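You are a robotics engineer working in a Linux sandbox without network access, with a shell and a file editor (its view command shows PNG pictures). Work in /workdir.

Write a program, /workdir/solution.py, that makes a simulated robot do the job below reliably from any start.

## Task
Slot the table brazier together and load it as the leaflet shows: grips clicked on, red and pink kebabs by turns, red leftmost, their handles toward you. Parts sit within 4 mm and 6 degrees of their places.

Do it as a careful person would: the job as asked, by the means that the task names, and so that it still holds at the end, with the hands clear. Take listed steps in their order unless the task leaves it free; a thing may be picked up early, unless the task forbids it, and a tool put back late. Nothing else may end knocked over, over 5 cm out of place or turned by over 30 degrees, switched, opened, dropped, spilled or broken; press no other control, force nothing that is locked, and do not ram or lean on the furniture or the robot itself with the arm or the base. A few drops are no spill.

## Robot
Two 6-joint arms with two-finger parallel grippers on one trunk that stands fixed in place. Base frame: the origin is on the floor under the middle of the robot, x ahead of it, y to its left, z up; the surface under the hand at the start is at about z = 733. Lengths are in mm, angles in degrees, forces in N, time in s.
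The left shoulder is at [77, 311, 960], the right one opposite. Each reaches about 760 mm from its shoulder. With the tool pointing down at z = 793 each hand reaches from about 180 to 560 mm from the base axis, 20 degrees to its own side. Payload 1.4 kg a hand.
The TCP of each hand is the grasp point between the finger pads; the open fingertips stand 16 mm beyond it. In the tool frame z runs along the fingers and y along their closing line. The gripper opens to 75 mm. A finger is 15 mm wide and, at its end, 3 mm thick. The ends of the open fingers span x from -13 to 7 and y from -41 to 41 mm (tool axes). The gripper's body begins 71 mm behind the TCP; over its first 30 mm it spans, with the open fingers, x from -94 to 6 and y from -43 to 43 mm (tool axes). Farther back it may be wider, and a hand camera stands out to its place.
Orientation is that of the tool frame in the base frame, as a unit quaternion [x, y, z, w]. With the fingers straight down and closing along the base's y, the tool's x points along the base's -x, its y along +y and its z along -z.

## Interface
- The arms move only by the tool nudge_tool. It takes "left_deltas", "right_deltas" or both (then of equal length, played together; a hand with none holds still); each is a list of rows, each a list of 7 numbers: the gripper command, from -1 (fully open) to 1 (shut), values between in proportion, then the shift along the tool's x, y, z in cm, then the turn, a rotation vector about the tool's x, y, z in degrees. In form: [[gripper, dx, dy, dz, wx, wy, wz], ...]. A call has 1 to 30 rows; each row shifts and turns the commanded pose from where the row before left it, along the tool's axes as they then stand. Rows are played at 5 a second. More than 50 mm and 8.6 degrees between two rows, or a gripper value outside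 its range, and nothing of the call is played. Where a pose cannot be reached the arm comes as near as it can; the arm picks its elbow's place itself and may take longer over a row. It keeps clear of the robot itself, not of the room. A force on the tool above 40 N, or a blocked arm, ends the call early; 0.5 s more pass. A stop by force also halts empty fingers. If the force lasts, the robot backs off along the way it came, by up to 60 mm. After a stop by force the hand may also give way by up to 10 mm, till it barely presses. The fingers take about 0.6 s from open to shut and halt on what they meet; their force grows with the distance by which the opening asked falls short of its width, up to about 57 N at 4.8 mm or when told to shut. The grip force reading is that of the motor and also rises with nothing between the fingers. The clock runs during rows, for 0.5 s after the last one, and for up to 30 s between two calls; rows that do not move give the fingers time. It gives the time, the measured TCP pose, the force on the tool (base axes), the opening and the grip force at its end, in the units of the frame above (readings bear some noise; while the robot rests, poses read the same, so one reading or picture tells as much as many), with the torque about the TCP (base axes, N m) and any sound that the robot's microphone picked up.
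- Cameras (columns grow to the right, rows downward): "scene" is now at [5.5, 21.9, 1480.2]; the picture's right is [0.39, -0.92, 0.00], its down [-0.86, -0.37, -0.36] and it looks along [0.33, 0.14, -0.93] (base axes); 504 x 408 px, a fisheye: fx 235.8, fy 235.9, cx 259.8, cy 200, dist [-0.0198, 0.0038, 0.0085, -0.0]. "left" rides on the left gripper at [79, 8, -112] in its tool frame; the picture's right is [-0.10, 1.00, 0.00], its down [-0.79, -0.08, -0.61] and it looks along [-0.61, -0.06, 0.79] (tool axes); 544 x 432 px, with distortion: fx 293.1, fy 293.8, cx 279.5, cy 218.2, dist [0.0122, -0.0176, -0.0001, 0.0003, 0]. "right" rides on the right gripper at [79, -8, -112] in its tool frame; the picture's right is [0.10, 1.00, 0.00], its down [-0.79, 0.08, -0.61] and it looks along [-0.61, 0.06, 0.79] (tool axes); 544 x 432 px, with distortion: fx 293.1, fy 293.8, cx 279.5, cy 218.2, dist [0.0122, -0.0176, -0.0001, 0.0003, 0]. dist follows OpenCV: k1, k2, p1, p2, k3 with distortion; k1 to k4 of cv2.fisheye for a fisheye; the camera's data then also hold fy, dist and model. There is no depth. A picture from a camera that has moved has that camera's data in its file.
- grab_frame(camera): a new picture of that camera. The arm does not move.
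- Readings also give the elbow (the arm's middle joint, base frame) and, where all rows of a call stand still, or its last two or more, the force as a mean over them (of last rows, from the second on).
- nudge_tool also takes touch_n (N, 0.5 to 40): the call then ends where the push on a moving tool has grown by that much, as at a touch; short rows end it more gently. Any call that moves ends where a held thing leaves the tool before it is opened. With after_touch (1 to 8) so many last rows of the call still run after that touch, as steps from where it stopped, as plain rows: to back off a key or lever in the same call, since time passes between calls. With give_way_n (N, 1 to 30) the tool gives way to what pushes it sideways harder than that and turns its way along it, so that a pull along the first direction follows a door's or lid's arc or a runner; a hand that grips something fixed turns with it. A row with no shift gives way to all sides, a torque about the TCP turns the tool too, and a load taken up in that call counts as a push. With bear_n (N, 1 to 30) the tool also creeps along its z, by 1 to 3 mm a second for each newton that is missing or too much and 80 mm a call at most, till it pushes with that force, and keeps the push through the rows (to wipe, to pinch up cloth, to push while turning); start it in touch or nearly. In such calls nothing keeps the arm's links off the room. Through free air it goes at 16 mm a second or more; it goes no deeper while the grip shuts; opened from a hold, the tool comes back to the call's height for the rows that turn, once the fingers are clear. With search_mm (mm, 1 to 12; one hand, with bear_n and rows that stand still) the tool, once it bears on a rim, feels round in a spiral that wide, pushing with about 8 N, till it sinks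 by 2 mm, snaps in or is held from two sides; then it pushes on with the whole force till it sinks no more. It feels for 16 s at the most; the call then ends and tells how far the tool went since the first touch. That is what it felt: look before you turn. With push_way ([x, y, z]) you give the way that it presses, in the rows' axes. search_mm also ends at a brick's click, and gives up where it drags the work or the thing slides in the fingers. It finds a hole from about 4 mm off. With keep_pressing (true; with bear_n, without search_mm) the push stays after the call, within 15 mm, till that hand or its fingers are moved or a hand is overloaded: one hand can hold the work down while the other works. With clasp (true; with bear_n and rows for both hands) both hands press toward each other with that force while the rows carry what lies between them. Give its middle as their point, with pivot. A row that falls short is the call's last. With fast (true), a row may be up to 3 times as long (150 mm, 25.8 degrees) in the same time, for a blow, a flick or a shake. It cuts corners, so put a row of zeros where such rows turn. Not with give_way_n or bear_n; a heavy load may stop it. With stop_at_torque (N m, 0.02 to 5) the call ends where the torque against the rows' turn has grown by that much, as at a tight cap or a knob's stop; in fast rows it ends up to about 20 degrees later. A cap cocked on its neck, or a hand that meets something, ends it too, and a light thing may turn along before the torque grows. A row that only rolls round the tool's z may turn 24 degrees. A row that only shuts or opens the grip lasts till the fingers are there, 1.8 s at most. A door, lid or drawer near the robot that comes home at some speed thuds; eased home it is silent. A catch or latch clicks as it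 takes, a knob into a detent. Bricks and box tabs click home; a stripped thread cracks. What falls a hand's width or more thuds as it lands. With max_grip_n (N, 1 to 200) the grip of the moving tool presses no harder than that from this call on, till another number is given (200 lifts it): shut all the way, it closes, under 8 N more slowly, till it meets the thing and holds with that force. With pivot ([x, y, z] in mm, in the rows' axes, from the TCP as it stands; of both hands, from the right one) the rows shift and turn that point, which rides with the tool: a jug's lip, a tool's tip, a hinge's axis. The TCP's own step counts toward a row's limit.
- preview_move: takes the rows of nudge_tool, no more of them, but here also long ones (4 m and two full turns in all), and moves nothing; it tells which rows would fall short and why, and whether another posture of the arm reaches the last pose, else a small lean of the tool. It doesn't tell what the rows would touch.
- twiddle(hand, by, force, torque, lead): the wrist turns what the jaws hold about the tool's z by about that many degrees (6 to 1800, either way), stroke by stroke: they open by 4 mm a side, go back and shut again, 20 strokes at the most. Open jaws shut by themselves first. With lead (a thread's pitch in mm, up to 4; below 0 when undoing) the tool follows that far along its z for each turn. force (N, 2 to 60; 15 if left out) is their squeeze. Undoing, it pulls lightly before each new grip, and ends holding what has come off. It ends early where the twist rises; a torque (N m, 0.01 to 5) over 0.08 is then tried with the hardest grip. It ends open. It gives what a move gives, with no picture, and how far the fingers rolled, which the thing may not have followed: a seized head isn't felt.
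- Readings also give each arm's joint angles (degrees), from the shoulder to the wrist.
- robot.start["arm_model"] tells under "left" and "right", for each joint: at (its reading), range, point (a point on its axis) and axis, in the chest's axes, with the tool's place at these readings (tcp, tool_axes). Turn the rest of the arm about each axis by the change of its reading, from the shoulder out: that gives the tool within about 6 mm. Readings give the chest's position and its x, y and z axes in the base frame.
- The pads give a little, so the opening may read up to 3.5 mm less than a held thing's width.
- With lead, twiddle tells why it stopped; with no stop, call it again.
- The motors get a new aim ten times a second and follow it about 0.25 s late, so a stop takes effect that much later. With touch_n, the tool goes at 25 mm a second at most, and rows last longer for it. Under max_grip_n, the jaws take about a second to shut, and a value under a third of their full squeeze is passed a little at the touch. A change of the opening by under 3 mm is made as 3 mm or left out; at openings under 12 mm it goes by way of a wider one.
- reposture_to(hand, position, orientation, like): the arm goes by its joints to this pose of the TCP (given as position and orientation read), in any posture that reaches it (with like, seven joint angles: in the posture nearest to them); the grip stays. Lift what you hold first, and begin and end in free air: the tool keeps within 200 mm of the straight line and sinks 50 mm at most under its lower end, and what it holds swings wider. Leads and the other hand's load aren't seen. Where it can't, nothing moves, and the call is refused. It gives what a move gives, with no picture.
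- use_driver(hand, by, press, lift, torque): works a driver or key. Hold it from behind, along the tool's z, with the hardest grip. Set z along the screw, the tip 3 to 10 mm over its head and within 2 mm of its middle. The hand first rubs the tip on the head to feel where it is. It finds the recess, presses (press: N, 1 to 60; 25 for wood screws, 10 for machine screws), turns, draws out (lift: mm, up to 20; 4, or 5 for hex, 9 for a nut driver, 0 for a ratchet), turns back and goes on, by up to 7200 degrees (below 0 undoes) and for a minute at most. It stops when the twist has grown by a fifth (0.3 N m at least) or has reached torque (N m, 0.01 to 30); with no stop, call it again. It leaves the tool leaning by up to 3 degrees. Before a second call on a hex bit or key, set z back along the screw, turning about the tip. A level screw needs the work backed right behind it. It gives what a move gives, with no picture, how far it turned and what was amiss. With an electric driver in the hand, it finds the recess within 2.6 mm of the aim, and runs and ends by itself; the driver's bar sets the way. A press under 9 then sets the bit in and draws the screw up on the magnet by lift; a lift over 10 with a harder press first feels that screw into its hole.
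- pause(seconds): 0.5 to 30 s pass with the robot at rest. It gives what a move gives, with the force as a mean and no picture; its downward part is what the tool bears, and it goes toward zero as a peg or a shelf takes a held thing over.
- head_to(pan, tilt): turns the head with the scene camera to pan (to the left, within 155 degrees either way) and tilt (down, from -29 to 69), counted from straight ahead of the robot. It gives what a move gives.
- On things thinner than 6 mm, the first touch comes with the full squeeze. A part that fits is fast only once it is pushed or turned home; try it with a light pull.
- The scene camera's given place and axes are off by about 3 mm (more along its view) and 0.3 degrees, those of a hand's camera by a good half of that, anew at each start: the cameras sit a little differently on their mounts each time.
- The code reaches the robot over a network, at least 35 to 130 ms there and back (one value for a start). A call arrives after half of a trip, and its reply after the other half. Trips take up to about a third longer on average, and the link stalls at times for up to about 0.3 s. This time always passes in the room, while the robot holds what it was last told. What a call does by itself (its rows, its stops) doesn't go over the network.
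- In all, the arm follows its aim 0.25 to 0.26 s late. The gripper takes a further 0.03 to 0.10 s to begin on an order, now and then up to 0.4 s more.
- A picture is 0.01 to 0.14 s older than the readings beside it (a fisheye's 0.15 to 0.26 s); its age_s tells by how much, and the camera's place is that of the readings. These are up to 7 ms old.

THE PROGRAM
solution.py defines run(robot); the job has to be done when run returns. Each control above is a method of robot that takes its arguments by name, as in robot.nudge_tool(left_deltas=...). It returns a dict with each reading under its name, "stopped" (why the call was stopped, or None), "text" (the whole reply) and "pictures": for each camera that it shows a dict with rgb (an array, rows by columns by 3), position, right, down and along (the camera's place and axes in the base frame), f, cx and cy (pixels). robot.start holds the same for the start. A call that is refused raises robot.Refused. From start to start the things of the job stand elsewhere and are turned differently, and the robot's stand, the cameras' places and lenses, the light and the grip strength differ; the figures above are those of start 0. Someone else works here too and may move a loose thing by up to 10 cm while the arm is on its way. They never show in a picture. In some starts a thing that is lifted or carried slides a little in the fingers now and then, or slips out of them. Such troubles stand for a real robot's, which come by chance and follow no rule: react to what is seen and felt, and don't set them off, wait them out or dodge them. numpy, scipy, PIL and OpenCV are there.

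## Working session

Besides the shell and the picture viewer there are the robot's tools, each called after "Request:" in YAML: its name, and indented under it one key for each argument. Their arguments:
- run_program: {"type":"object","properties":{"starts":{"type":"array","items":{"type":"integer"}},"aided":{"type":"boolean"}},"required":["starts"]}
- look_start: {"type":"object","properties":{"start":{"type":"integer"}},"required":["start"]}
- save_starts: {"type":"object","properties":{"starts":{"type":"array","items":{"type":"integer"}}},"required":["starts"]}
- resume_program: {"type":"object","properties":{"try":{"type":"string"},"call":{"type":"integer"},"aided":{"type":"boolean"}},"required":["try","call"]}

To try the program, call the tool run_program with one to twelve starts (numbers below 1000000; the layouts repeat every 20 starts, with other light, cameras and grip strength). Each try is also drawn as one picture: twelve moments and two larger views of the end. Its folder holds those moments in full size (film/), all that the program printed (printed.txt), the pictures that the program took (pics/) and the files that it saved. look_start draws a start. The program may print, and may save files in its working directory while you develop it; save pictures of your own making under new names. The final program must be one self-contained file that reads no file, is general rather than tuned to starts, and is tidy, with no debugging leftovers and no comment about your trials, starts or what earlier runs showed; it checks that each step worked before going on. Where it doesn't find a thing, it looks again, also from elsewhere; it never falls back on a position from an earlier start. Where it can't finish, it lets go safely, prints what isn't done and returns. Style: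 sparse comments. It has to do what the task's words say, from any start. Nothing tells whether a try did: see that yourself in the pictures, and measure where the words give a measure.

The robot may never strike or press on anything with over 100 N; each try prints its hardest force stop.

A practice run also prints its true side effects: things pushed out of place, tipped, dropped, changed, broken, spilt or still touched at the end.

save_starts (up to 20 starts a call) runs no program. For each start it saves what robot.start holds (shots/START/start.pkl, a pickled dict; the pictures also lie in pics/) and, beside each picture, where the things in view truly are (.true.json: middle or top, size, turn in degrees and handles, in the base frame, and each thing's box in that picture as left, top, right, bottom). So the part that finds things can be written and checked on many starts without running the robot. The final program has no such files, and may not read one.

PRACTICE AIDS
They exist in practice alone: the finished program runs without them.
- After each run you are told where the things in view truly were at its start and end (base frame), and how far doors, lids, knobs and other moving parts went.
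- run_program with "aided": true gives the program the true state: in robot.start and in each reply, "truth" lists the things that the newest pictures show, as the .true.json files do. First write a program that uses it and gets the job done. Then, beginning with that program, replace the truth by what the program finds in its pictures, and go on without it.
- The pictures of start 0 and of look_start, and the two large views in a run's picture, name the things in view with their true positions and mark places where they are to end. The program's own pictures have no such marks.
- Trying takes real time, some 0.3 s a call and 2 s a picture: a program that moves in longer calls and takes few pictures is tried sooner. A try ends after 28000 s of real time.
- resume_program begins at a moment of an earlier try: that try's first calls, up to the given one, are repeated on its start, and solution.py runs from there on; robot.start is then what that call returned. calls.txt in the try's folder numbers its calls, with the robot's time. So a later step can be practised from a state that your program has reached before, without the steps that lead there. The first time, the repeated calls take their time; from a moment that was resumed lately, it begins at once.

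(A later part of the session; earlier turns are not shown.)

Request:
run_program:
  starts: [549,550,551,552,553,554,555,556,557,558]

```text
start 549: the program ran to its end; ended at 1334 s after 772 calls; force stops 0; side effects: none; picture: runs/147_start549/film.png
truly, at the start (base frame, mm): brazier base middle [524.0, 94.0, 747.0], turned 172.0 degrees; brazier end plate middle [550.0, 380.0, 801.0], turned -90.0 degrees; notched side plate middle [440.0, 380.0, 776.0], turned -90.0 degrees; brazier end plate middle [701.0, 368.0, 744.0], turned -15.0 degrees; notched side plate middle [495.0, 380.0, 776.0], turned -90.0 degrees; coal grate middle [313.0, 384.0, 749.0], turned -87.0 degrees; charcoal briquette middle [302.0, 96.0, 749.0], turned -4.0 degrees; charcoal briquette middle [398.0, -73.0, 749.0], turned -175.0 degrees; lamb cube kebab middle [500.0, -198.0, 751.0], turned -88.0 degrees; minced kebab middle [503.0, -292.0, 751.0], turned -88.0 degrees; lamb cube kebab middle [501.0, -245.0, 751.0], turned -88.0 degrees; minced kebab middle [507.0, -433.0, 751.0], turned -88.0 degrees; lamb cube kebab middle [506.0, -386.0, 751.0], turned -88.0 degrees; minced kebab middle [504.0, -339.0, 751.0], turned -88.0 degrees; wooden carrying grip middle [293.0, -184.0, 739.0], turned 33.0 degrees; wooden carrying grip middle [311.0, -321.0, 739.0], turned 110.0 degrees
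truly, at the end (base frame, mm): brazier base middle [496.0, 49.0, 747.0], turned -82.0 degrees; brazier end plate middle [479.0, 170.0, 803.0], turned -172.0 degrees; notched side plate middle [431.0, 40.0, 808.0], turned 98.0 degrees; brazier end plate middle [511.0, -72.0, 803.0], turned 8.0 degrees; notched side plate middle [560.0, 58.0, 808.0], turned 98.0 degrees; coal grate middle [496.0, 49.0, 791.0], turned -82.0 degrees; charcoal briquette middle [505.0, -19.0, 795.0], turned -82.0 degrees; charcoal briquette middle [487.0, 117.0, 795.0], turned -82.0 degrees; lamb cube kebab middle [469.0, -13.0, 839.0], turned -82.0 degrees; minced kebab middle [464.0, 25.0, 839.0], turned -83.0 degrees; lamb cube kebab middle [448.0, 138.0, 839.0], turned -82.0 degrees; minced kebab middle [454.0, 101.0, 839.0], turned -82.0 degrees; lamb cube kebab middle [459.0, 63.0, 839.0], turned -82.0 degrees; minced kebab middle [474.0, -50.0, 839.0], turned -83.0 degrees; wooden carrying grip middle [479.0, 170.0, 863.0], turned -172.0 degrees; wooden carrying grip middle [511.0, -72.0, 863.0], turned 8.0 degrees
setback: pink_kebab2 has slipped out of the fingers
the brazier is assembled and loaded

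start 550: the program ran to its end; ended at 885 s after 495 calls; force stops 0; side effects: none; picture: runs/147_start550/film.png
truly, at the start (base frame, mm): brazier base middle [439.0, 113.0, 747.0], turned -93.0 degrees; brazier end plate middle [500.0, 430.0, 801.0], turned -90.0 degrees; notched side plate middle [390.0, 430.0, 776.0], turned -90.0 degrees; brazier end plate middle [652.0, 435.0, 795.0], turned 22.0 degrees; notched side plate middle [445.0, 430.0, 776.0], turned -90.0 degrees; coal grate middle [259.0, 447.0, 749.0], turned -89.0 degrees; charcoal briquette middle [264.0, 214.0, 749.0], turned -97.0 degrees; charcoal briquette middle [273.0, 75.0, 749.0], turned 124.0 degrees; lamb cube kebab middle [468.0, -134.0, 751.0], turned -96.0 degrees; minced kebab middle [459.0, -227.0, 751.0], turned -96.0 degrees; lamb cube kebab middle [463.0, -180.0, 751.0], turned -96.0 degrees; minced kebab middle [444.0, -367.0, 751.0], turned -96.0 degrees; lamb cube kebab middle [449.0, -321.0, 751.0], turned -96.0 degrees; minced kebab middle [454.0, -274.0, 751.0], turned -96.0 degrees; wooden carrying grip middle [269.0, -36.0, 739.0], turned -177.0 degrees; wooden carrying grip middle [249.0, -221.0, 739.0], turned 25.0 degrees
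truly, at the end (base frame, mm): brazier base middle [465.0, 91.0, 747.0], turned -87.0 degrees; brazier end plate middle [459.0, 213.0, 803.0], turned -177.0 degrees; notched side plate middle [400.0, 88.0, 808.0], turned 93.0 degrees; brazier end plate middle [472.0, -31.0, 804.0], turned 3.0 degrees; notched side plate middle [531.0, 94.0, 808.0], turned -87.0 degrees; coal grate middle [465.0, 91.0, 791.0], turned -87.0 degrees; charcoal briquette middle [468.0, 22.0, 795.0], turned -88.0 degrees; charcoal briquette middle [462.0, 159.0, 795.0], turned 93.0 degrees; lamb cube kebab middle [426.0, 185.0, 839.0], turned -87.0 degrees; minced kebab middle [429.0, 147.0, 839.0], turned -87.0 degrees; lamb cube kebab middle [429.0, 108.0, 839.0], turned -87.0 degrees; minced kebab middle [436.0, -5.0, 839.0], turned -88.0 degrees; lamb cube kebab middle [434.0, 32.0, 839.0], turned -88.0 degrees; minced kebab middle [432.0, 70.0, 839.0], turned -87.0 degrees; wooden carrying grip middle [459.0, 212.0, 863.0], turned -177.0 degrees; wooden carrying grip middle [472.0, -30.0, 863.0], turned 3.0 degrees
the brazier is assembled and loaded

start 551: the program ran to its end; ended at 993 s after 561 calls; force stops 0; side effects: none; picture: runs/147_start551/film.png
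truly, at the start (base frame, mm): brazier base middle [528.0, 110.0, 747.0], turned -85.0 degrees; brazier end plate middle [550.0, 430.0, 801.0], turned -90.0 degrees; notched side plate middle [440.0, 430.0, 776.0], turned -90.0 degrees; brazier end plate middle [721.0, 449.0, 744.0], turned -101.0 degrees; notched side plate middle [495.0, 430.0, 776.0], turned -90.0 degrees; coal grate middle [322.0, 449.0, 749.0], turned -92.0 degrees; charcoal briquette middle [309.0, 240.0, 749.0], turned 96.0 degrees; charcoal briquette middle [371.0, 222.0, 749.0], turned -87.0 degrees; lamb cube kebab middle [520.0, -137.0, 751.0], turned -87.0 degrees; minced kebab middle [525.0, -231.0, 751.0], turned -87.0 degrees; lamb cube kebab middle [523.0, -184.0, 751.0], turned -87.0 degrees; minced kebab middle [534.0, -371.0, 751.0], turned -87.0 degrees; lamb cube kebab middle [531.0, -324.0, 751.0], turned -87.0 degrees; minced kebab middle [528.0, -278.0, 751.0], turned -87.0 degrees; wooden carrying grip middle [340.0, -25.0, 739.0], turned -153.0 degrees; wooden carrying grip middle [323.0, -174.0, 746.0], turned -101.0 degrees
truly, at the end (base frame, mm): brazier base middle [498.0, 86.0, 747.0], turned -81.0 degrees; brazier end plate middle [479.0, 206.0, 803.0], turned 9.0 degrees; notched side plate middle [434.0, 75.0, 808.0], turned 99.0 degrees; brazier end plate middle [517.0, -34.0, 804.0], turned -171.0 degrees; notched side plate middle [562.0, 96.0, 808.0], turned 99.0 degrees; coal grate middle [497.0, 87.0, 791.0], turned -81.0 degrees; charcoal briquette middle [509.0, 19.0, 795.0], turned 99.0 degrees; charcoal briquette middle [486.0, 153.0, 795.0], turned -81.0 degrees; lamb cube kebab middle [447.0, 174.0, 839.0], turned -80.0 degrees; minced kebab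 middle [479.0, -13.0, 839.0], turned -81.0 degrees; lamb cube kebab middle [460.0, 100.0, 839.0], turned -81.0 degrees; minced kebab middle [456.0, 136.0, 839.0], turned -81.0 degrees; lamb cube kebab middle [470.0, 24.0, 839.0], turned -81.0 degrees; minced kebab middle [467.0, 61.0, 839.0], turned -81.0 degrees; wooden carrying grip middle [517.0, -34.0, 863.0], turned 9.0 degrees; wooden carrying grip middle [479.0, 206.0, 863.0], turned 9.0 degrees
setback: lost sight of grate
the brazier is assembled and loaded

start 552: the program ran to its end; ended at 1162 s after 671 calls; force stops 0; side effects: none; picture: runs/147_start552/film.png
truly, at the start (base frame, mm): brazier base middle [473.0, -1.0, 747.0], turned 86.0 degrees; brazier end plate middle [500.0, 330.0, 801.0], turned -90.0 degrees; notched side plate middle [390.0, 330.0, 776.0], turned -90.0 degrees; brazier end plate middle [668.0, 298.0, 744.0], turned 88.0 degrees; notched side plate middle [445.0, 330.0, 776.0], turned -90.0 degrees; coal grate middle [284.0, 351.0, 749.0], turned -91.0 degrees; charcoal briquette middle [241.0, 88.0, 749.0], turned 134.0 degrees; charcoal briquette middle [268.0, -118.0, 749.0], turned -50.0 degrees; lamb cube kebab middle [441.0, -228.0, 751.0], turned -87.0 degrees; minced kebab middle [446.0, -322.0, 751.0], turned -87.0 degrees; lamb cube kebab middle [444.0, -275.0, 751.0], turned -87.0 degrees; minced kebab middle [455.0, -462.0, 751.0], turned -87.0 degrees; lamb cube kebab middle [452.0, -415.0, 751.0], turned -87.0 degrees; minced kebab middle [449.0, -368.0, 751.0], turned -87.0 degrees; wooden carrying grip middle [230.0, -224.0, 739.0], turned -77.0 degrees; wooden carrying grip middle [239.0, -435.0, 739.0], turned 37.0 degrees
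truly, at the end (base frame, mm): brazier base middle [471.0, 14.0, 747.0], turned 100.0 degrees; brazier end plate middle [450.0, 134.0, 803.0], turned -170.0 degrees; notched side plate middle [407.0, 4.0, 808.0], turned 100.0 degrees; brazier end plate middle [492.0, -106.0, 803.0], turned 10.0 degrees; notched side plate middle [535.0, 25.0, 808.0], turned 100.0 degrees; coal grate middle [471.0, 15.0, 791.0], turned -80.0 degrees; charcoal briquette middle [482.0, -54.0, 795.0], turned 100.0 degrees; charcoal briquette middle [459.0, 80.0, 795.0], turned -80.0 degrees; lamb cube kebab middle [433.0, 28.0, 839.0], turned -80.0 degrees; minced kebab middle [452.0, -85.0, 839.0], turned -80.0 degrees; lamb cube kebab middle [445.0, -47.0, 839.0], turned -80.0 degrees; minced kebab middle [427.0, 64.0, 839.0], turned -80.0 degrees; lamb cube kebab middle [421.0, 102.0, 839.0], turned -80.0 degrees; minced kebab middle [440.0, -9.0, 839.0], turned -80.0 degrees; wooden carrying grip middle [492.0, -106.0, 863.0], turned 10.0 degrees; wooden carrying grip middle [450.0, 134.0, 863.0], turned -171.0 degrees
the brazier is assembled and loaded

start 553: the program ran to its end; ended at 984 s after 544 calls; force stops 0; side effects: none; picture: runs/147_start553/film.png
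truly, at the start (base frame, mm): brazier base middle [493.0, 84.0, 747.0], turned -91.0 degrees; brazier end plate middle [484.0, 408.0, 801.0], turned 87.0 degrees; notched side plate middle [390.0, 430.0, 776.0], turned -90.0 degrees; brazier end plate middle [690.0, 450.0, 744.0], turned -127.0 degrees; notched side plate middle [445.0, 430.0, 776.0], turned -90.0 degrees; coal grate middle [263.0, 472.0, 749.0], turned -86.0 degrees; charcoal briquette middle [304.0, 217.0, 749.0], turned -64.0 degrees; charcoal briquette middle [312.0, -7.0, 749.0], turned 77.0 degrees; lamb cube kebab middle [471.0, -147.0, 751.0], turned -84.0 degrees; minced kebab middle [481.0, -240.0, 751.0], turned -84.0 degrees; lamb cube kebab middle [476.0, -194.0, 751.0], turned -84.0 degrees; minced kebab middle [494.0, -381.0, 751.0], turned -84.0 degrees; lamb cube kebab middle [490.0, -334.0, 751.0], turned -84.0 degrees; minced kebab middle [485.0, -287.0, 751.0], turned -84.0 degrees; wooden carrying grip middle [231.0, -12.0, 739.0], turned 81.0 degrees; wooden carrying grip middle [278.0, -148.0, 746.0], turned -64.0 degrees
truly, at the end (base frame, mm): brazier base middle [480.0, 71.0, 747.0], turned -91.0 degrees; brazier end plate middle [483.0, 193.0, 803.0], turned -1.0 degrees; notched side plate middle [414.0, 74.0, 808.0], turned 88.0 degrees; brazier end plate middle [476.0, -50.0, 804.0], turned -1.0 degrees; notched side plate middle [545.0, 70.0, 808.0], turned 88.0 degrees; coal grate middle [479.0, 73.0, 791.0], turned -92.0 degrees; charcoal briquette middle [482.0, 139.0, 795.0], turned -91.0 degrees; charcoal briquette middle [477.0, 5.0, 795.0], turned 88.0 degrees; lamb cube kebab middle [447.0, 168.0, 839.0], turned -91.0 degrees; minced kebab middle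 [443.0, -21.0, 839.0], turned -91.0 degrees; lamb cube kebab middle [443.0, 17.0, 839.0], turned -92.0 degrees; minced kebab middle [447.0, 130.0, 839.0], turned -91.0 degrees; lamb cube kebab middle [445.0, 91.0, 839.0], turned -92.0 degrees; minced kebab middle [444.0, 55.0, 839.0], turned -91.0 degrees; wooden carrying grip middle [476.0, -49.0, 863.0], turned 179.0 degrees; wooden carrying grip middle [483.0, 193.0, 863.0], turned -2.0 degrees
the brazier is assembled and loaded

start 554: the program ran to its end; ended at 937 s after 528 calls; force stops 0; side effects: none; picture: runs/147_start554/film.png
truly, at the start (base frame, mm): brazier base middle [507.0, 110.0, 747.0], turned -88.0 degrees; brazier end plate middle [550.0, 430.0, 801.0], turned -90.0 degrees; notched side plate middle [440.0, 430.0, 776.0], turned -90.0 degrees; brazier end plate middle [605.0, 430.0, 801.0], turned -90.0 degrees; notched side plate middle [495.0, 430.0, 776.0], turned -90.0 degrees; coal grate middle [337.0, 403.0, 749.0], turned -88.0 degrees; charcoal briquette middle [317.0, 172.0, 749.0], turned 111.0 degrees; charcoal briquette middle [330.0, -14.0, 749.0], turned 30.0 degrees; lamb cube kebab middle [495.0, -148.0, 751.0], turned -92.0 degrees; minced kebab middle [492.0, -242.0, 751.0], turned -92.0 degrees; lamb cube kebab middle [493.0, -195.0, 751.0], turned -92.0 degrees; minced kebab middle [488.0, -383.0, 751.0], turned -92.0 degrees; lamb cube kebab middle [489.0, -336.0, 751.0], turned -92.0 degrees; minced kebab middle [491.0, -289.0, 751.0], turned -92.0 degrees; wooden carrying grip middle [304.0, -167.0, 739.0], turned 66.0 degrees; wooden carrying grip middle [281.0, -275.0, 746.0], turned -63.0 degrees
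truly, at the end (base frame, mm): brazier base middle [500.0, 90.0, 747.0], turned -82.0 degrees; brazier end plate middle [483.0, 211.0, 803.0], turned 8.0 degrees; notched side plate middle [435.0, 82.0, 808.0], turned 98.0 degrees; brazier end plate middle [517.0, -31.0, 803.0], turned -172.0 degrees; notched side plate middle [564.0, 99.0, 808.0], turned 98.0 degrees; coal grate middle [501.0, 90.0, 791.0], turned -82.0 degrees; charcoal briquette middle [487.0, 155.0, 795.0], turned 98.0 degrees; charcoal briquette middle [503.0, 23.0, 795.0], turned 97.0 degrees; lamb cube kebab middle [451.0, 179.0, 839.0], turned -82.0 degrees; minced kebab middle [477.0, -8.0, 839.0], turned -82.0 degrees; lamb cube kebab middle [461.0, 104.0, 839.0], turned -82.0 degrees; minced kebab middle [468.0, 67.0, 839.0], turned -82.0 degrees; lamb cube kebab middle [473.0, 29.0, 839.0], turned -82.0 degrees; minced kebab middle [453.0, 141.0, 839.0], turned -82.0 degrees; wooden carrying grip middle [517.0, -31.0, 863.0], turned -172.0 degrees; wooden carrying grip middle [483.0, 211.0, 863.0], turned 8.0 degrees
setback: lost sight of briquette1
the brazier is assembled and loaded

start 555: the program ran to its end; ended at 1062 s after 631 calls; force stops 0; side effects: none; picture: runs/147_start555/film.png
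truly, at the start (base frame, mm): brazier base middle [516.0, 77.0, 747.0], turned -172.0 degrees; brazier end plate middle [550.0, 380.0, 801.0], turned -90.0 degrees; notched side plate middle [440.0, 380.0, 776.0], turned -90.0 degrees; brazier end plate middle [681.0, 407.0, 744.0], turned -63.0 degrees; notched side plate middle [495.0, 380.0, 776.0], turned -90.0 degrees; coal grate middle [327.0, 332.0, 749.0], turned 90.0 degrees; charcoal briquette middle [292.0, 134.0, 749.0], turned 95.0 degrees; charcoal briquette middle [303.0, -223.0, 749.0], turned 88.0 degrees; lamb cube kebab middle [487.0, -159.0, 751.0], turned -74.0 degrees; minced kebab middle [513.0, -250.0, 751.0], turned -74.0 degrees; lamb cube kebab middle [500.0, -205.0, 751.0], turned -74.0 degrees; minced kebab middle [551.0, -386.0, 751.0], turned -74.0 degrees; lamb cube kebab middle [539.0, -340.0, 751.0], turned -74.0 degrees; minced kebab middle [526.0, -295.0, 751.0], turned -74.0 degrees; wooden carrying grip middle [285.0, -68.0, 739.0], turned -127.0 degrees; wooden carrying grip middle [264.0, -321.0, 746.0], turned -91.0 degrees
truly, at the end (base frame, mm): brazier base middle [497.0, 60.0, 747.0], turned -77.0 degrees; brazier end plate middle [470.0, 179.0, 803.0], turned -167.0 degrees; notched side plate middle [433.0, 45.0, 808.0], turned 103.0 degrees; brazier end plate middle [524.0, -59.0, 804.0], turned 13.0 degrees; notched side plate middle [560.0, 75.0, 808.0], turned 103.0 degrees; coal grate middle [496.0, 61.0, 791.0], turned 103.0 degrees; charcoal briquette middle [482.0, 127.0, 795.0], turned 103.0 degrees; charcoal briquette middle [513.0, -6.0, 795.0], turned 102.0 degrees; lamb cube kebab middle [458.0, 71.0, 839.0], turned -77.0 degrees; minced kebab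 middle [468.0, 33.0, 839.0], turned -77.0 degrees; lamb cube kebab middle [441.0, 144.0, 839.0], turned -77.0 degrees; minced kebab middle [484.0, -40.0, 839.0], turned -77.0 degrees; lamb cube kebab middle [476.0, -3.0, 839.0], turned -77.0 degrees; minced kebab middle [451.0, 108.0, 839.0], turned -77.0 degrees; wooden carrying grip middle [470.0, 179.0, 863.0], turned -167.0 degrees; wooden carrying grip middle [524.0, -58.0, 863.0], turned 13.0 degrees
setback: red_kebab3 has slipped out of the fingers
the brazier is assembled and loaded

start 556: the program ran to its end; ended at 941 s after 539 calls; force stops 0; side effects: none; picture: runs/147_start556/film.png
truly, at the start (base frame, mm): brazier base middle [531.0, 50.0, 747.0], turned -94.0 degrees; brazier end plate middle [663.0, 389.0, 749.0], turned 91.0 degrees; notched side plate middle [440.0, 380.0, 776.0], turned -90.0 degrees; brazier end plate middle [620.0, 495.0, 759.0], turned -89.0 degrees; notched side plate middle [495.0, 380.0, 776.0], turned -90.0 degrees; coal grate middle [322.0, 345.0, 749.0], turned -86.0 degrees; charcoal briquette middle [305.0, 74.0, 749.0], turned 28.0 degrees; charcoal briquette middle [359.0, -66.0, 749.0], turned -111.0 degrees; lamb cube kebab middle [493.0, -205.0, 751.0], turned -78.0 degrees; minced kebab middle [512.0, -297.0, 751.0], turned -78.0 degrees; lamb cube kebab middle [503.0, -251.0, 751.0], turned -78.0 degrees; minced kebab middle [540.0, -435.0, 751.0], turned -78.0 degrees; lamb cube kebab middle [531.0, -389.0, 751.0], turned -78.0 degrees; minced kebab middle [521.0, -343.0, 751.0], turned -78.0 degrees; wooden carrying grip middle [280.0, -121.0, 746.0], turned -99.0 degrees; wooden carrying grip middle [291.0, -287.0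, 746.0], turned -64.0 degrees
truly, at the end (base frame, mm): brazier base middle [501.0, 48.0, 747.0], turned -79.0 degrees; brazier end plate middle [522.0, -72.0, 803.0], turned 10.0 degrees; notched side plate middle [436.0, 36.0, 808.0], turned 101.0 degrees; brazier end plate middle [478.0, 168.0, 803.0], turned 10.0 degrees; notched side plate middle [564.0, 60.0, 808.0], turned 100.0 degrees; coal grate middle [501.0, 49.0, 791.0], turned -79.0 degrees; charcoal briquette middle [488.0, 115.0, 795.0], turned -80.0 degrees; charcoal briquette middle [512.0, -20.0, 795.0], turned -80.0 degrees; lamb cube kebab middle [462.0, 60.0, 839.0], turned -80.0 degrees; minced kebab middle [470.0, 23.0, 839.0], turned -80.0 degrees; lamb cube kebab middle [476.0, -14.0, 839.0], turned -79.0 degrees; minced kebab middle [484.0, -51.0, 839.0], turned -79.0 degrees; lamb cube kebab middle [449.0, 135.0, 839.0], turned -79.0 degrees; minced kebab middle [457.0, 98.0, 839.0], turned -80.0 degrees; wooden carrying grip middle [478.0, 167.0, 863.0], turned 10.0 degrees; wooden carrying grip middle [522.0, -72.0, 863.0], turned 10.0 degrees
the brazier is assembled and loaded
squeezed hard and perhaps dented: pink_kebab1

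start 557: the program ran to its end; ended at 1101 s after 600 calls; force stops 0; side effects: none; picture: runs/147_start557/film.png
truly, at the start (base frame, mm): brazier base middle [491.0, 90.0, 747.0], turned -86.0 degrees; brazier end plate middle [586.0, 415.0, 768.0], turned 89.0 degrees; notched side plate middle [390.0, 430.0, 776.0], turned -90.0 degrees; brazier end plate middle [666.0, 442.0, 744.0], turned -91.0 degrees; notched side plate middle [445.0, 430.0, 776.0], turned -90.0 degrees; coal grate middle [283.0, 458.0, 749.0], turned 71.0 degrees; charcoal briquette middle [303.0, 169.0, 749.0], turned 125.0 degrees; charcoal briquette middle [253.0, 55.0, 749.0], turned 5.0 degrees; lamb cube kebab middle [447.0, -130.0, 751.0], turned -90.0 degrees; minced kebab middle [447.0, -224.0, 751.0], turned -90.0 degrees; lamb cube kebab middle [447.0, -177.0, 751.0], turned -90.0 degrees; minced kebab middle [448.0, -365.0, 751.0], turned -90.0 degrees; lamb cube kebab middle [448.0, -318.0, 751.0], turned -90.0 degrees; minced kebab middle [448.0, -271.0, 751.0], turned -90.0 degrees; wooden carrying grip middle [240.0, -21.0, 739.0], turned 140.0 degrees; wooden carrying grip middle [241.0, -164.0, 739.0], turned 149.0 degrees
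truly, at the end (base frame, mm): brazier base middle [476.0, 89.0, 747.0], turned -86.0 degrees; brazier end plate middle [466.0, 210.0, 803.0], turned 4.0 degrees; notched side plate middle [411.0, 83.0, 808.0], turned 94.0 degrees; brazier end plate middle [485.0, -33.0, 803.0], turned -176.0 degrees; notched side plate middle [541.0, 93.0, 808.0], turned 94.0 degrees; coal grate middle [476.0, 89.0, 791.0], turned 95.0 degrees; charcoal briquette middle [471.0, 155.0, 795.0], turned 94.0 degrees; charcoal briquette middle [482.0, 21.0, 795.0], turned -85.0 degrees; lamb cube kebab middle [435.0, 180.0, 839.0], turned -85.0 degrees; minced kebab middle [444.0, 66.0, 839.0], turned -86.0 degrees; lamb cube kebab middle [441.0, 105.0, 839.0], turned -86.0 degrees; minced kebab middle [439.0, 143.0, 839.0], turned -86.0 degrees; lamb cube kebab middle [446.0, 29.0, 839.0], turned -86.0 degrees; minced kebab middle [449.0, -9.0, 839.0], turned -86.0 degrees; wooden carrying grip middle [466.0, 210.0, 863.0], turned -176.0 degrees; wooden carrying grip middle [485.0, -33.0, 863.0], turned -176.0 degrees
setback: pink_kebab3 has slipped out of the fingers
the brazier is assembled and loaded

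start 558: the program ran to its end; ended at 1108 s after 618 calls; force stops 0; side effects: none; picture: runs/147_start558/film.png
truly, at the start (base frame, mm): brazier base middle [562.0, 18.0, 747.0], turned -91.0 degrees; brazier end plate middle [600.0, 330.0, 801.0], turned -90.0 degrees; notched side plate middle [490.0, 330.0, 776.0], turned -90.0 degrees; brazier end plate middle [717.0, 358.0, 753.0], turned -88.0 degrees; notched side plate middle [545.0, 330.0, 776.0], turned -90.0 degrees; coal grate middle [369.0, 251.0, 749.0], turned -95.0 degrees; charcoal briquette middle [370.0, 94.0, 749.0], turned 175.0 degrees; charcoal briquette middle [379.0, -13.0, 749.0], turned -48.0 degrees; lamb cube kebab middle [528.0, -222.0, 751.0], turned -95.0 degrees; minced kebab middle [520.0, -316.0, 751.0], turned -95.0 degrees; lamb cube kebab middle [524.0, -269.0, 751.0], turned -95.0 degrees; minced kebab middle [508.0, -457.0, 751.0], turned -95.0 degrees; lamb cube kebab middle [512.0, -410.0, 751.0], turned -95.0 degrees; minced kebab middle [516.0, -363.0, 751.0], turned -95.0 degrees; wooden carrying grip middle [319.0, -190.0, 739.0], turned 95.0 degrees; wooden carrying grip middle [328.0, -313.0, 746.0], turned -76.0 degrees
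truly, at the end (base frame, mm): brazier base middle [463.0, 9.0, 747.0], turned -82.0 degrees; brazier end plate middle [446.0, 130.0, 803.0], turned -172.0 degrees; notched side plate middle [399.0, 0.0, 808.0], turned 98.0 degrees; brazier end plate middle [481.0, -112.0, 803.0], turned -172.0 degrees; notched side plate middle [528.0, 18.0, 808.0], turned 98.0 degrees; coal grate middle [464.0, 10.0, 791.0], turned -81.0 degrees; charcoal briquette middle [454.0, 77.0, 795.0], turned 98.0 degrees; charcoal briquette middle [473.0, -59.0, 795.0], turned 98.0 degrees; lamb cube kebab middle [436.0, -52.0, 839.0], turned -82.0 degrees; minced kebab middle [420.0, 60.0, 839.0], turned -82.0 degrees; lamb cube kebab middle [427.0, 22.0, 839.0], turned -82.0 degrees; minced kebab middle [443.0, -90.0, 839.0], turned -82.0 degrees; lamb cube kebab middle [416.0, 97.0, 839.0], turned -82.0 degrees; minced kebab middle [431.0, -14.0, 839.0], turned -82.0 degrees; wooden carrying grip middle [481.0, -112.0, 863.0], turned 8.0 degrees; wooden carrying grip middle [446.0, 129.0, 863.0], turned 8.0 degrees
setback: side_plate2 has slipped out of the fingers
setback: briquette1 has slipped out of the fingers
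the brazier is assembled and loaded
```

```bash
cd /workdir && python3 dev/measure.py <<'E'
549: 496 49 747 -82;479 170 803 -172;431 40 808 98;511 -72 803 8;560 58 808 98;496 49 791 -82;505 -19 795 -82;487 117 795 -82;469 -13 839 -82;464 25 839 -83;448 138 839 -82;454 101 839 -82;459 63 839 -82;474 -50 839 -83;479 170 863 -172;511 -72 863 8
550: 465 91 747 -87;459 213 803 -177;400 88 808 93;472 -31 804 3;531 94 808 -87;465 91 791 -87;468 22 795 -88;462 159 795 93;426 185 839 -87;429 147 839 -87;429 108 839 -87;436 -5 839 -88;434 32 839 -88;432 70 839 -87;459 212 863 -177;472 -30 863 3
551: 498 86 747 -81;479 206 803 9;434 75 808 99;517 -34 804 -171;562 96 808 99;497 87 791 -81;509 19 795 99;486 153 795 -81;447 174 839 -80;479 -13 839 -81;460 100 839 -81;456 136 839 -81;470 24 839 -81;467 61 839 -81;517 -34 863 9;479 206 863 9
552: 471 14 747 100;450 134 803 -170;407 4 808 100;492 -106 803 10;535 25 808 100;471 15 791 -80;482 -54 795 100;459 80 795 -80;433 28 839 -80;452 -85 839 -80;445 -47 839 -80;427 64 839 -80;421 102 839 -80;440 -9 839 -80;492 -106 863 10;450 134 863 -171
553: 480 71 747 -91;483 193 803 -1;414 74 808 88;476 -50 804 -1;545 70 808 88;479 73 791 -92;482 139 795 -91;477 5 795 88;447 168 839 -91;443 -21 839 -91;443 17 839 -92;447 130 839 -91;445 91 839 -92;444 55 839 -91;476 -49 863 179;483 193 863 -2
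554: 500 90 747 -82;483 211 803 8;435 82 808 98;517 -31 803 -172;564 99 808 98;501 90 791 -82;487 155 795 98;503 23 795 97;451 179 839 -82;477 -8 839 -82;461 104 839 -82;468 67 839 -82;473 29 839 -82;453 141 839 -82;517 -31 863 -172;483 211 863 8
555: 497 60 747 -77;470 179 803 -167;433 45 808 103;524 -59 804 13;560 75 808 103;496 61 791 103;482 127 795 103;513 -6 795 102;458 71 839 -77;468 33 839 -77;441 144 839 -77;484 -40 839 -77;476 -3 839 -77;451 108 839 -77;470 179 863 -167;524 -58 863 13
556: 501 48 747 -79;522 -72 803 10;436 36 808 101;478 168 803 10;564 60 808 100;501 49 791 -79;488 115 795 -80;512 -20 795 -80;462 60 839 -80;470 23 839 -80;476 -14 839 -79;484 -51 839 -79;449 135 839 -79;457 98 839 -80;478 167 863 10;522 -72 863 10
557: 476 89 747 -86;466 210 803 4;411 83 808 94;485 -33 803 -176;541 93 808 94;476 89 791 95;471 155 795 94;482 21 795 -85;435 180 839 -85;444 66 839 -86;441 105 839 -86;439 143 839 -86;446 29 839 -86;449 -9 839 -86;466 210 863 -176;485 -33 863 -176
558: 463 9 747 -82;446 130 803 -172;399 0 808 98;481 -112 803 -172;528 18 808 98;464 10 791 -81;454 77 795 98;473 -59 795 98;436 -52 839 -82;420 60 839 -82;427 22 839 -82;443 -90 839 -82;416 97 839 -82;431 -14 839 -82;481 -112 863 8;446 129 863 8
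E
cmp solution.py runs/147_start558/solution.py && echo same; grep -cE "DEV|note\(|truth|[^e]open\(" solution.py
```

```text
549 worst 1.1 mm (end), 1 deg
550 worst 2.2 mm (pink), 1 deg
551 worst 2.4 mm (red), 1 deg
552 worst 1.8 mm (red), 1 deg
553 worst 2.2 mm (grate), 1 deg
554 worst 6.5 mm (briq), 1 deg
555 worst 1.4 mm (grate), 1 deg
556 worst 1.7 mm (briq), 1 deg
557 worst 2.3 mm (pink), 1 deg
558 worst 1.6 mm (red), 1 deg
same
0
```

View /workdir/runs/147_start558/film.png

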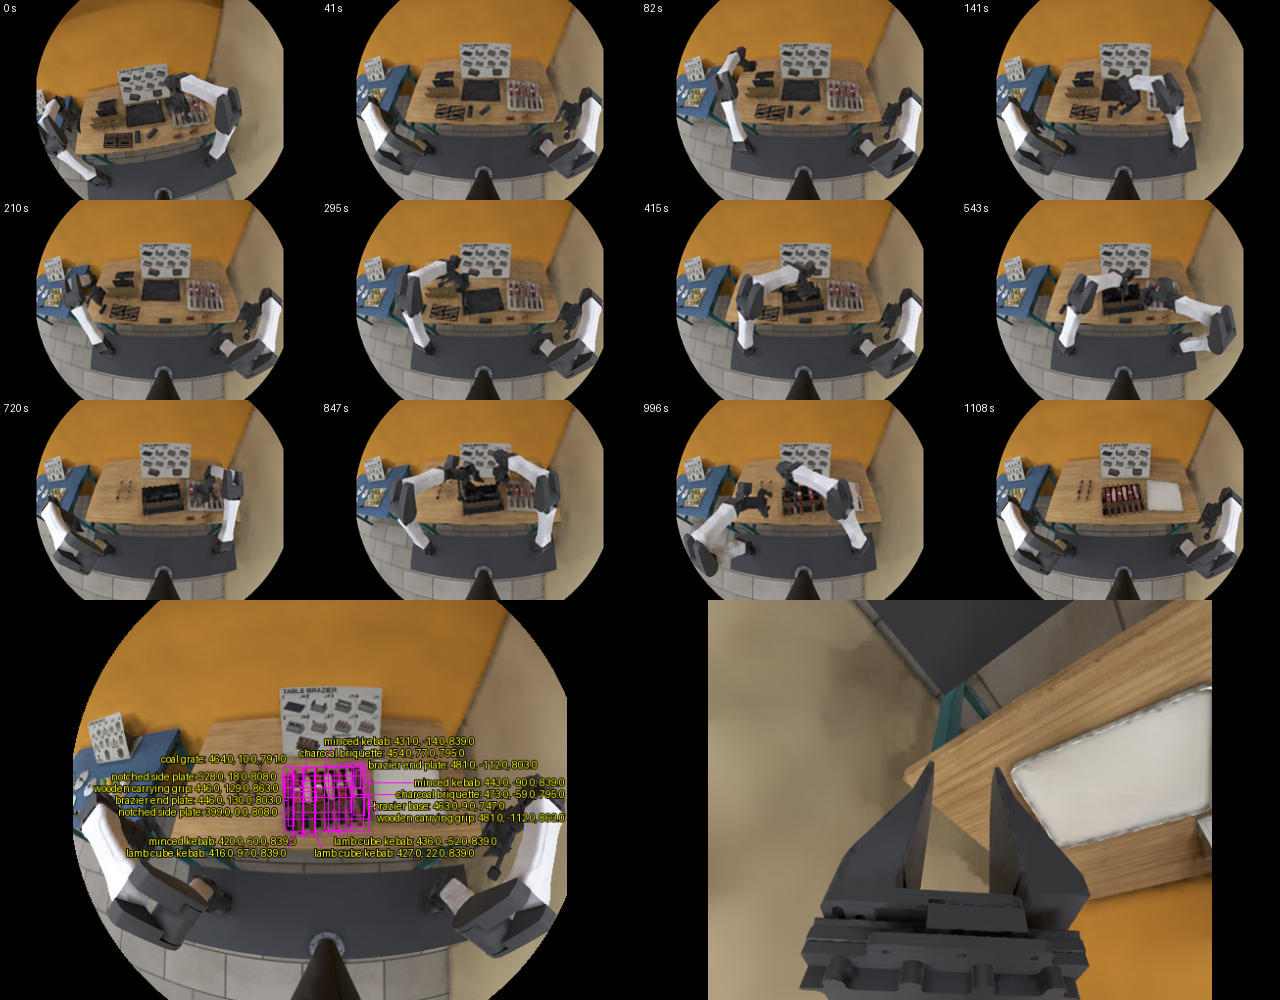

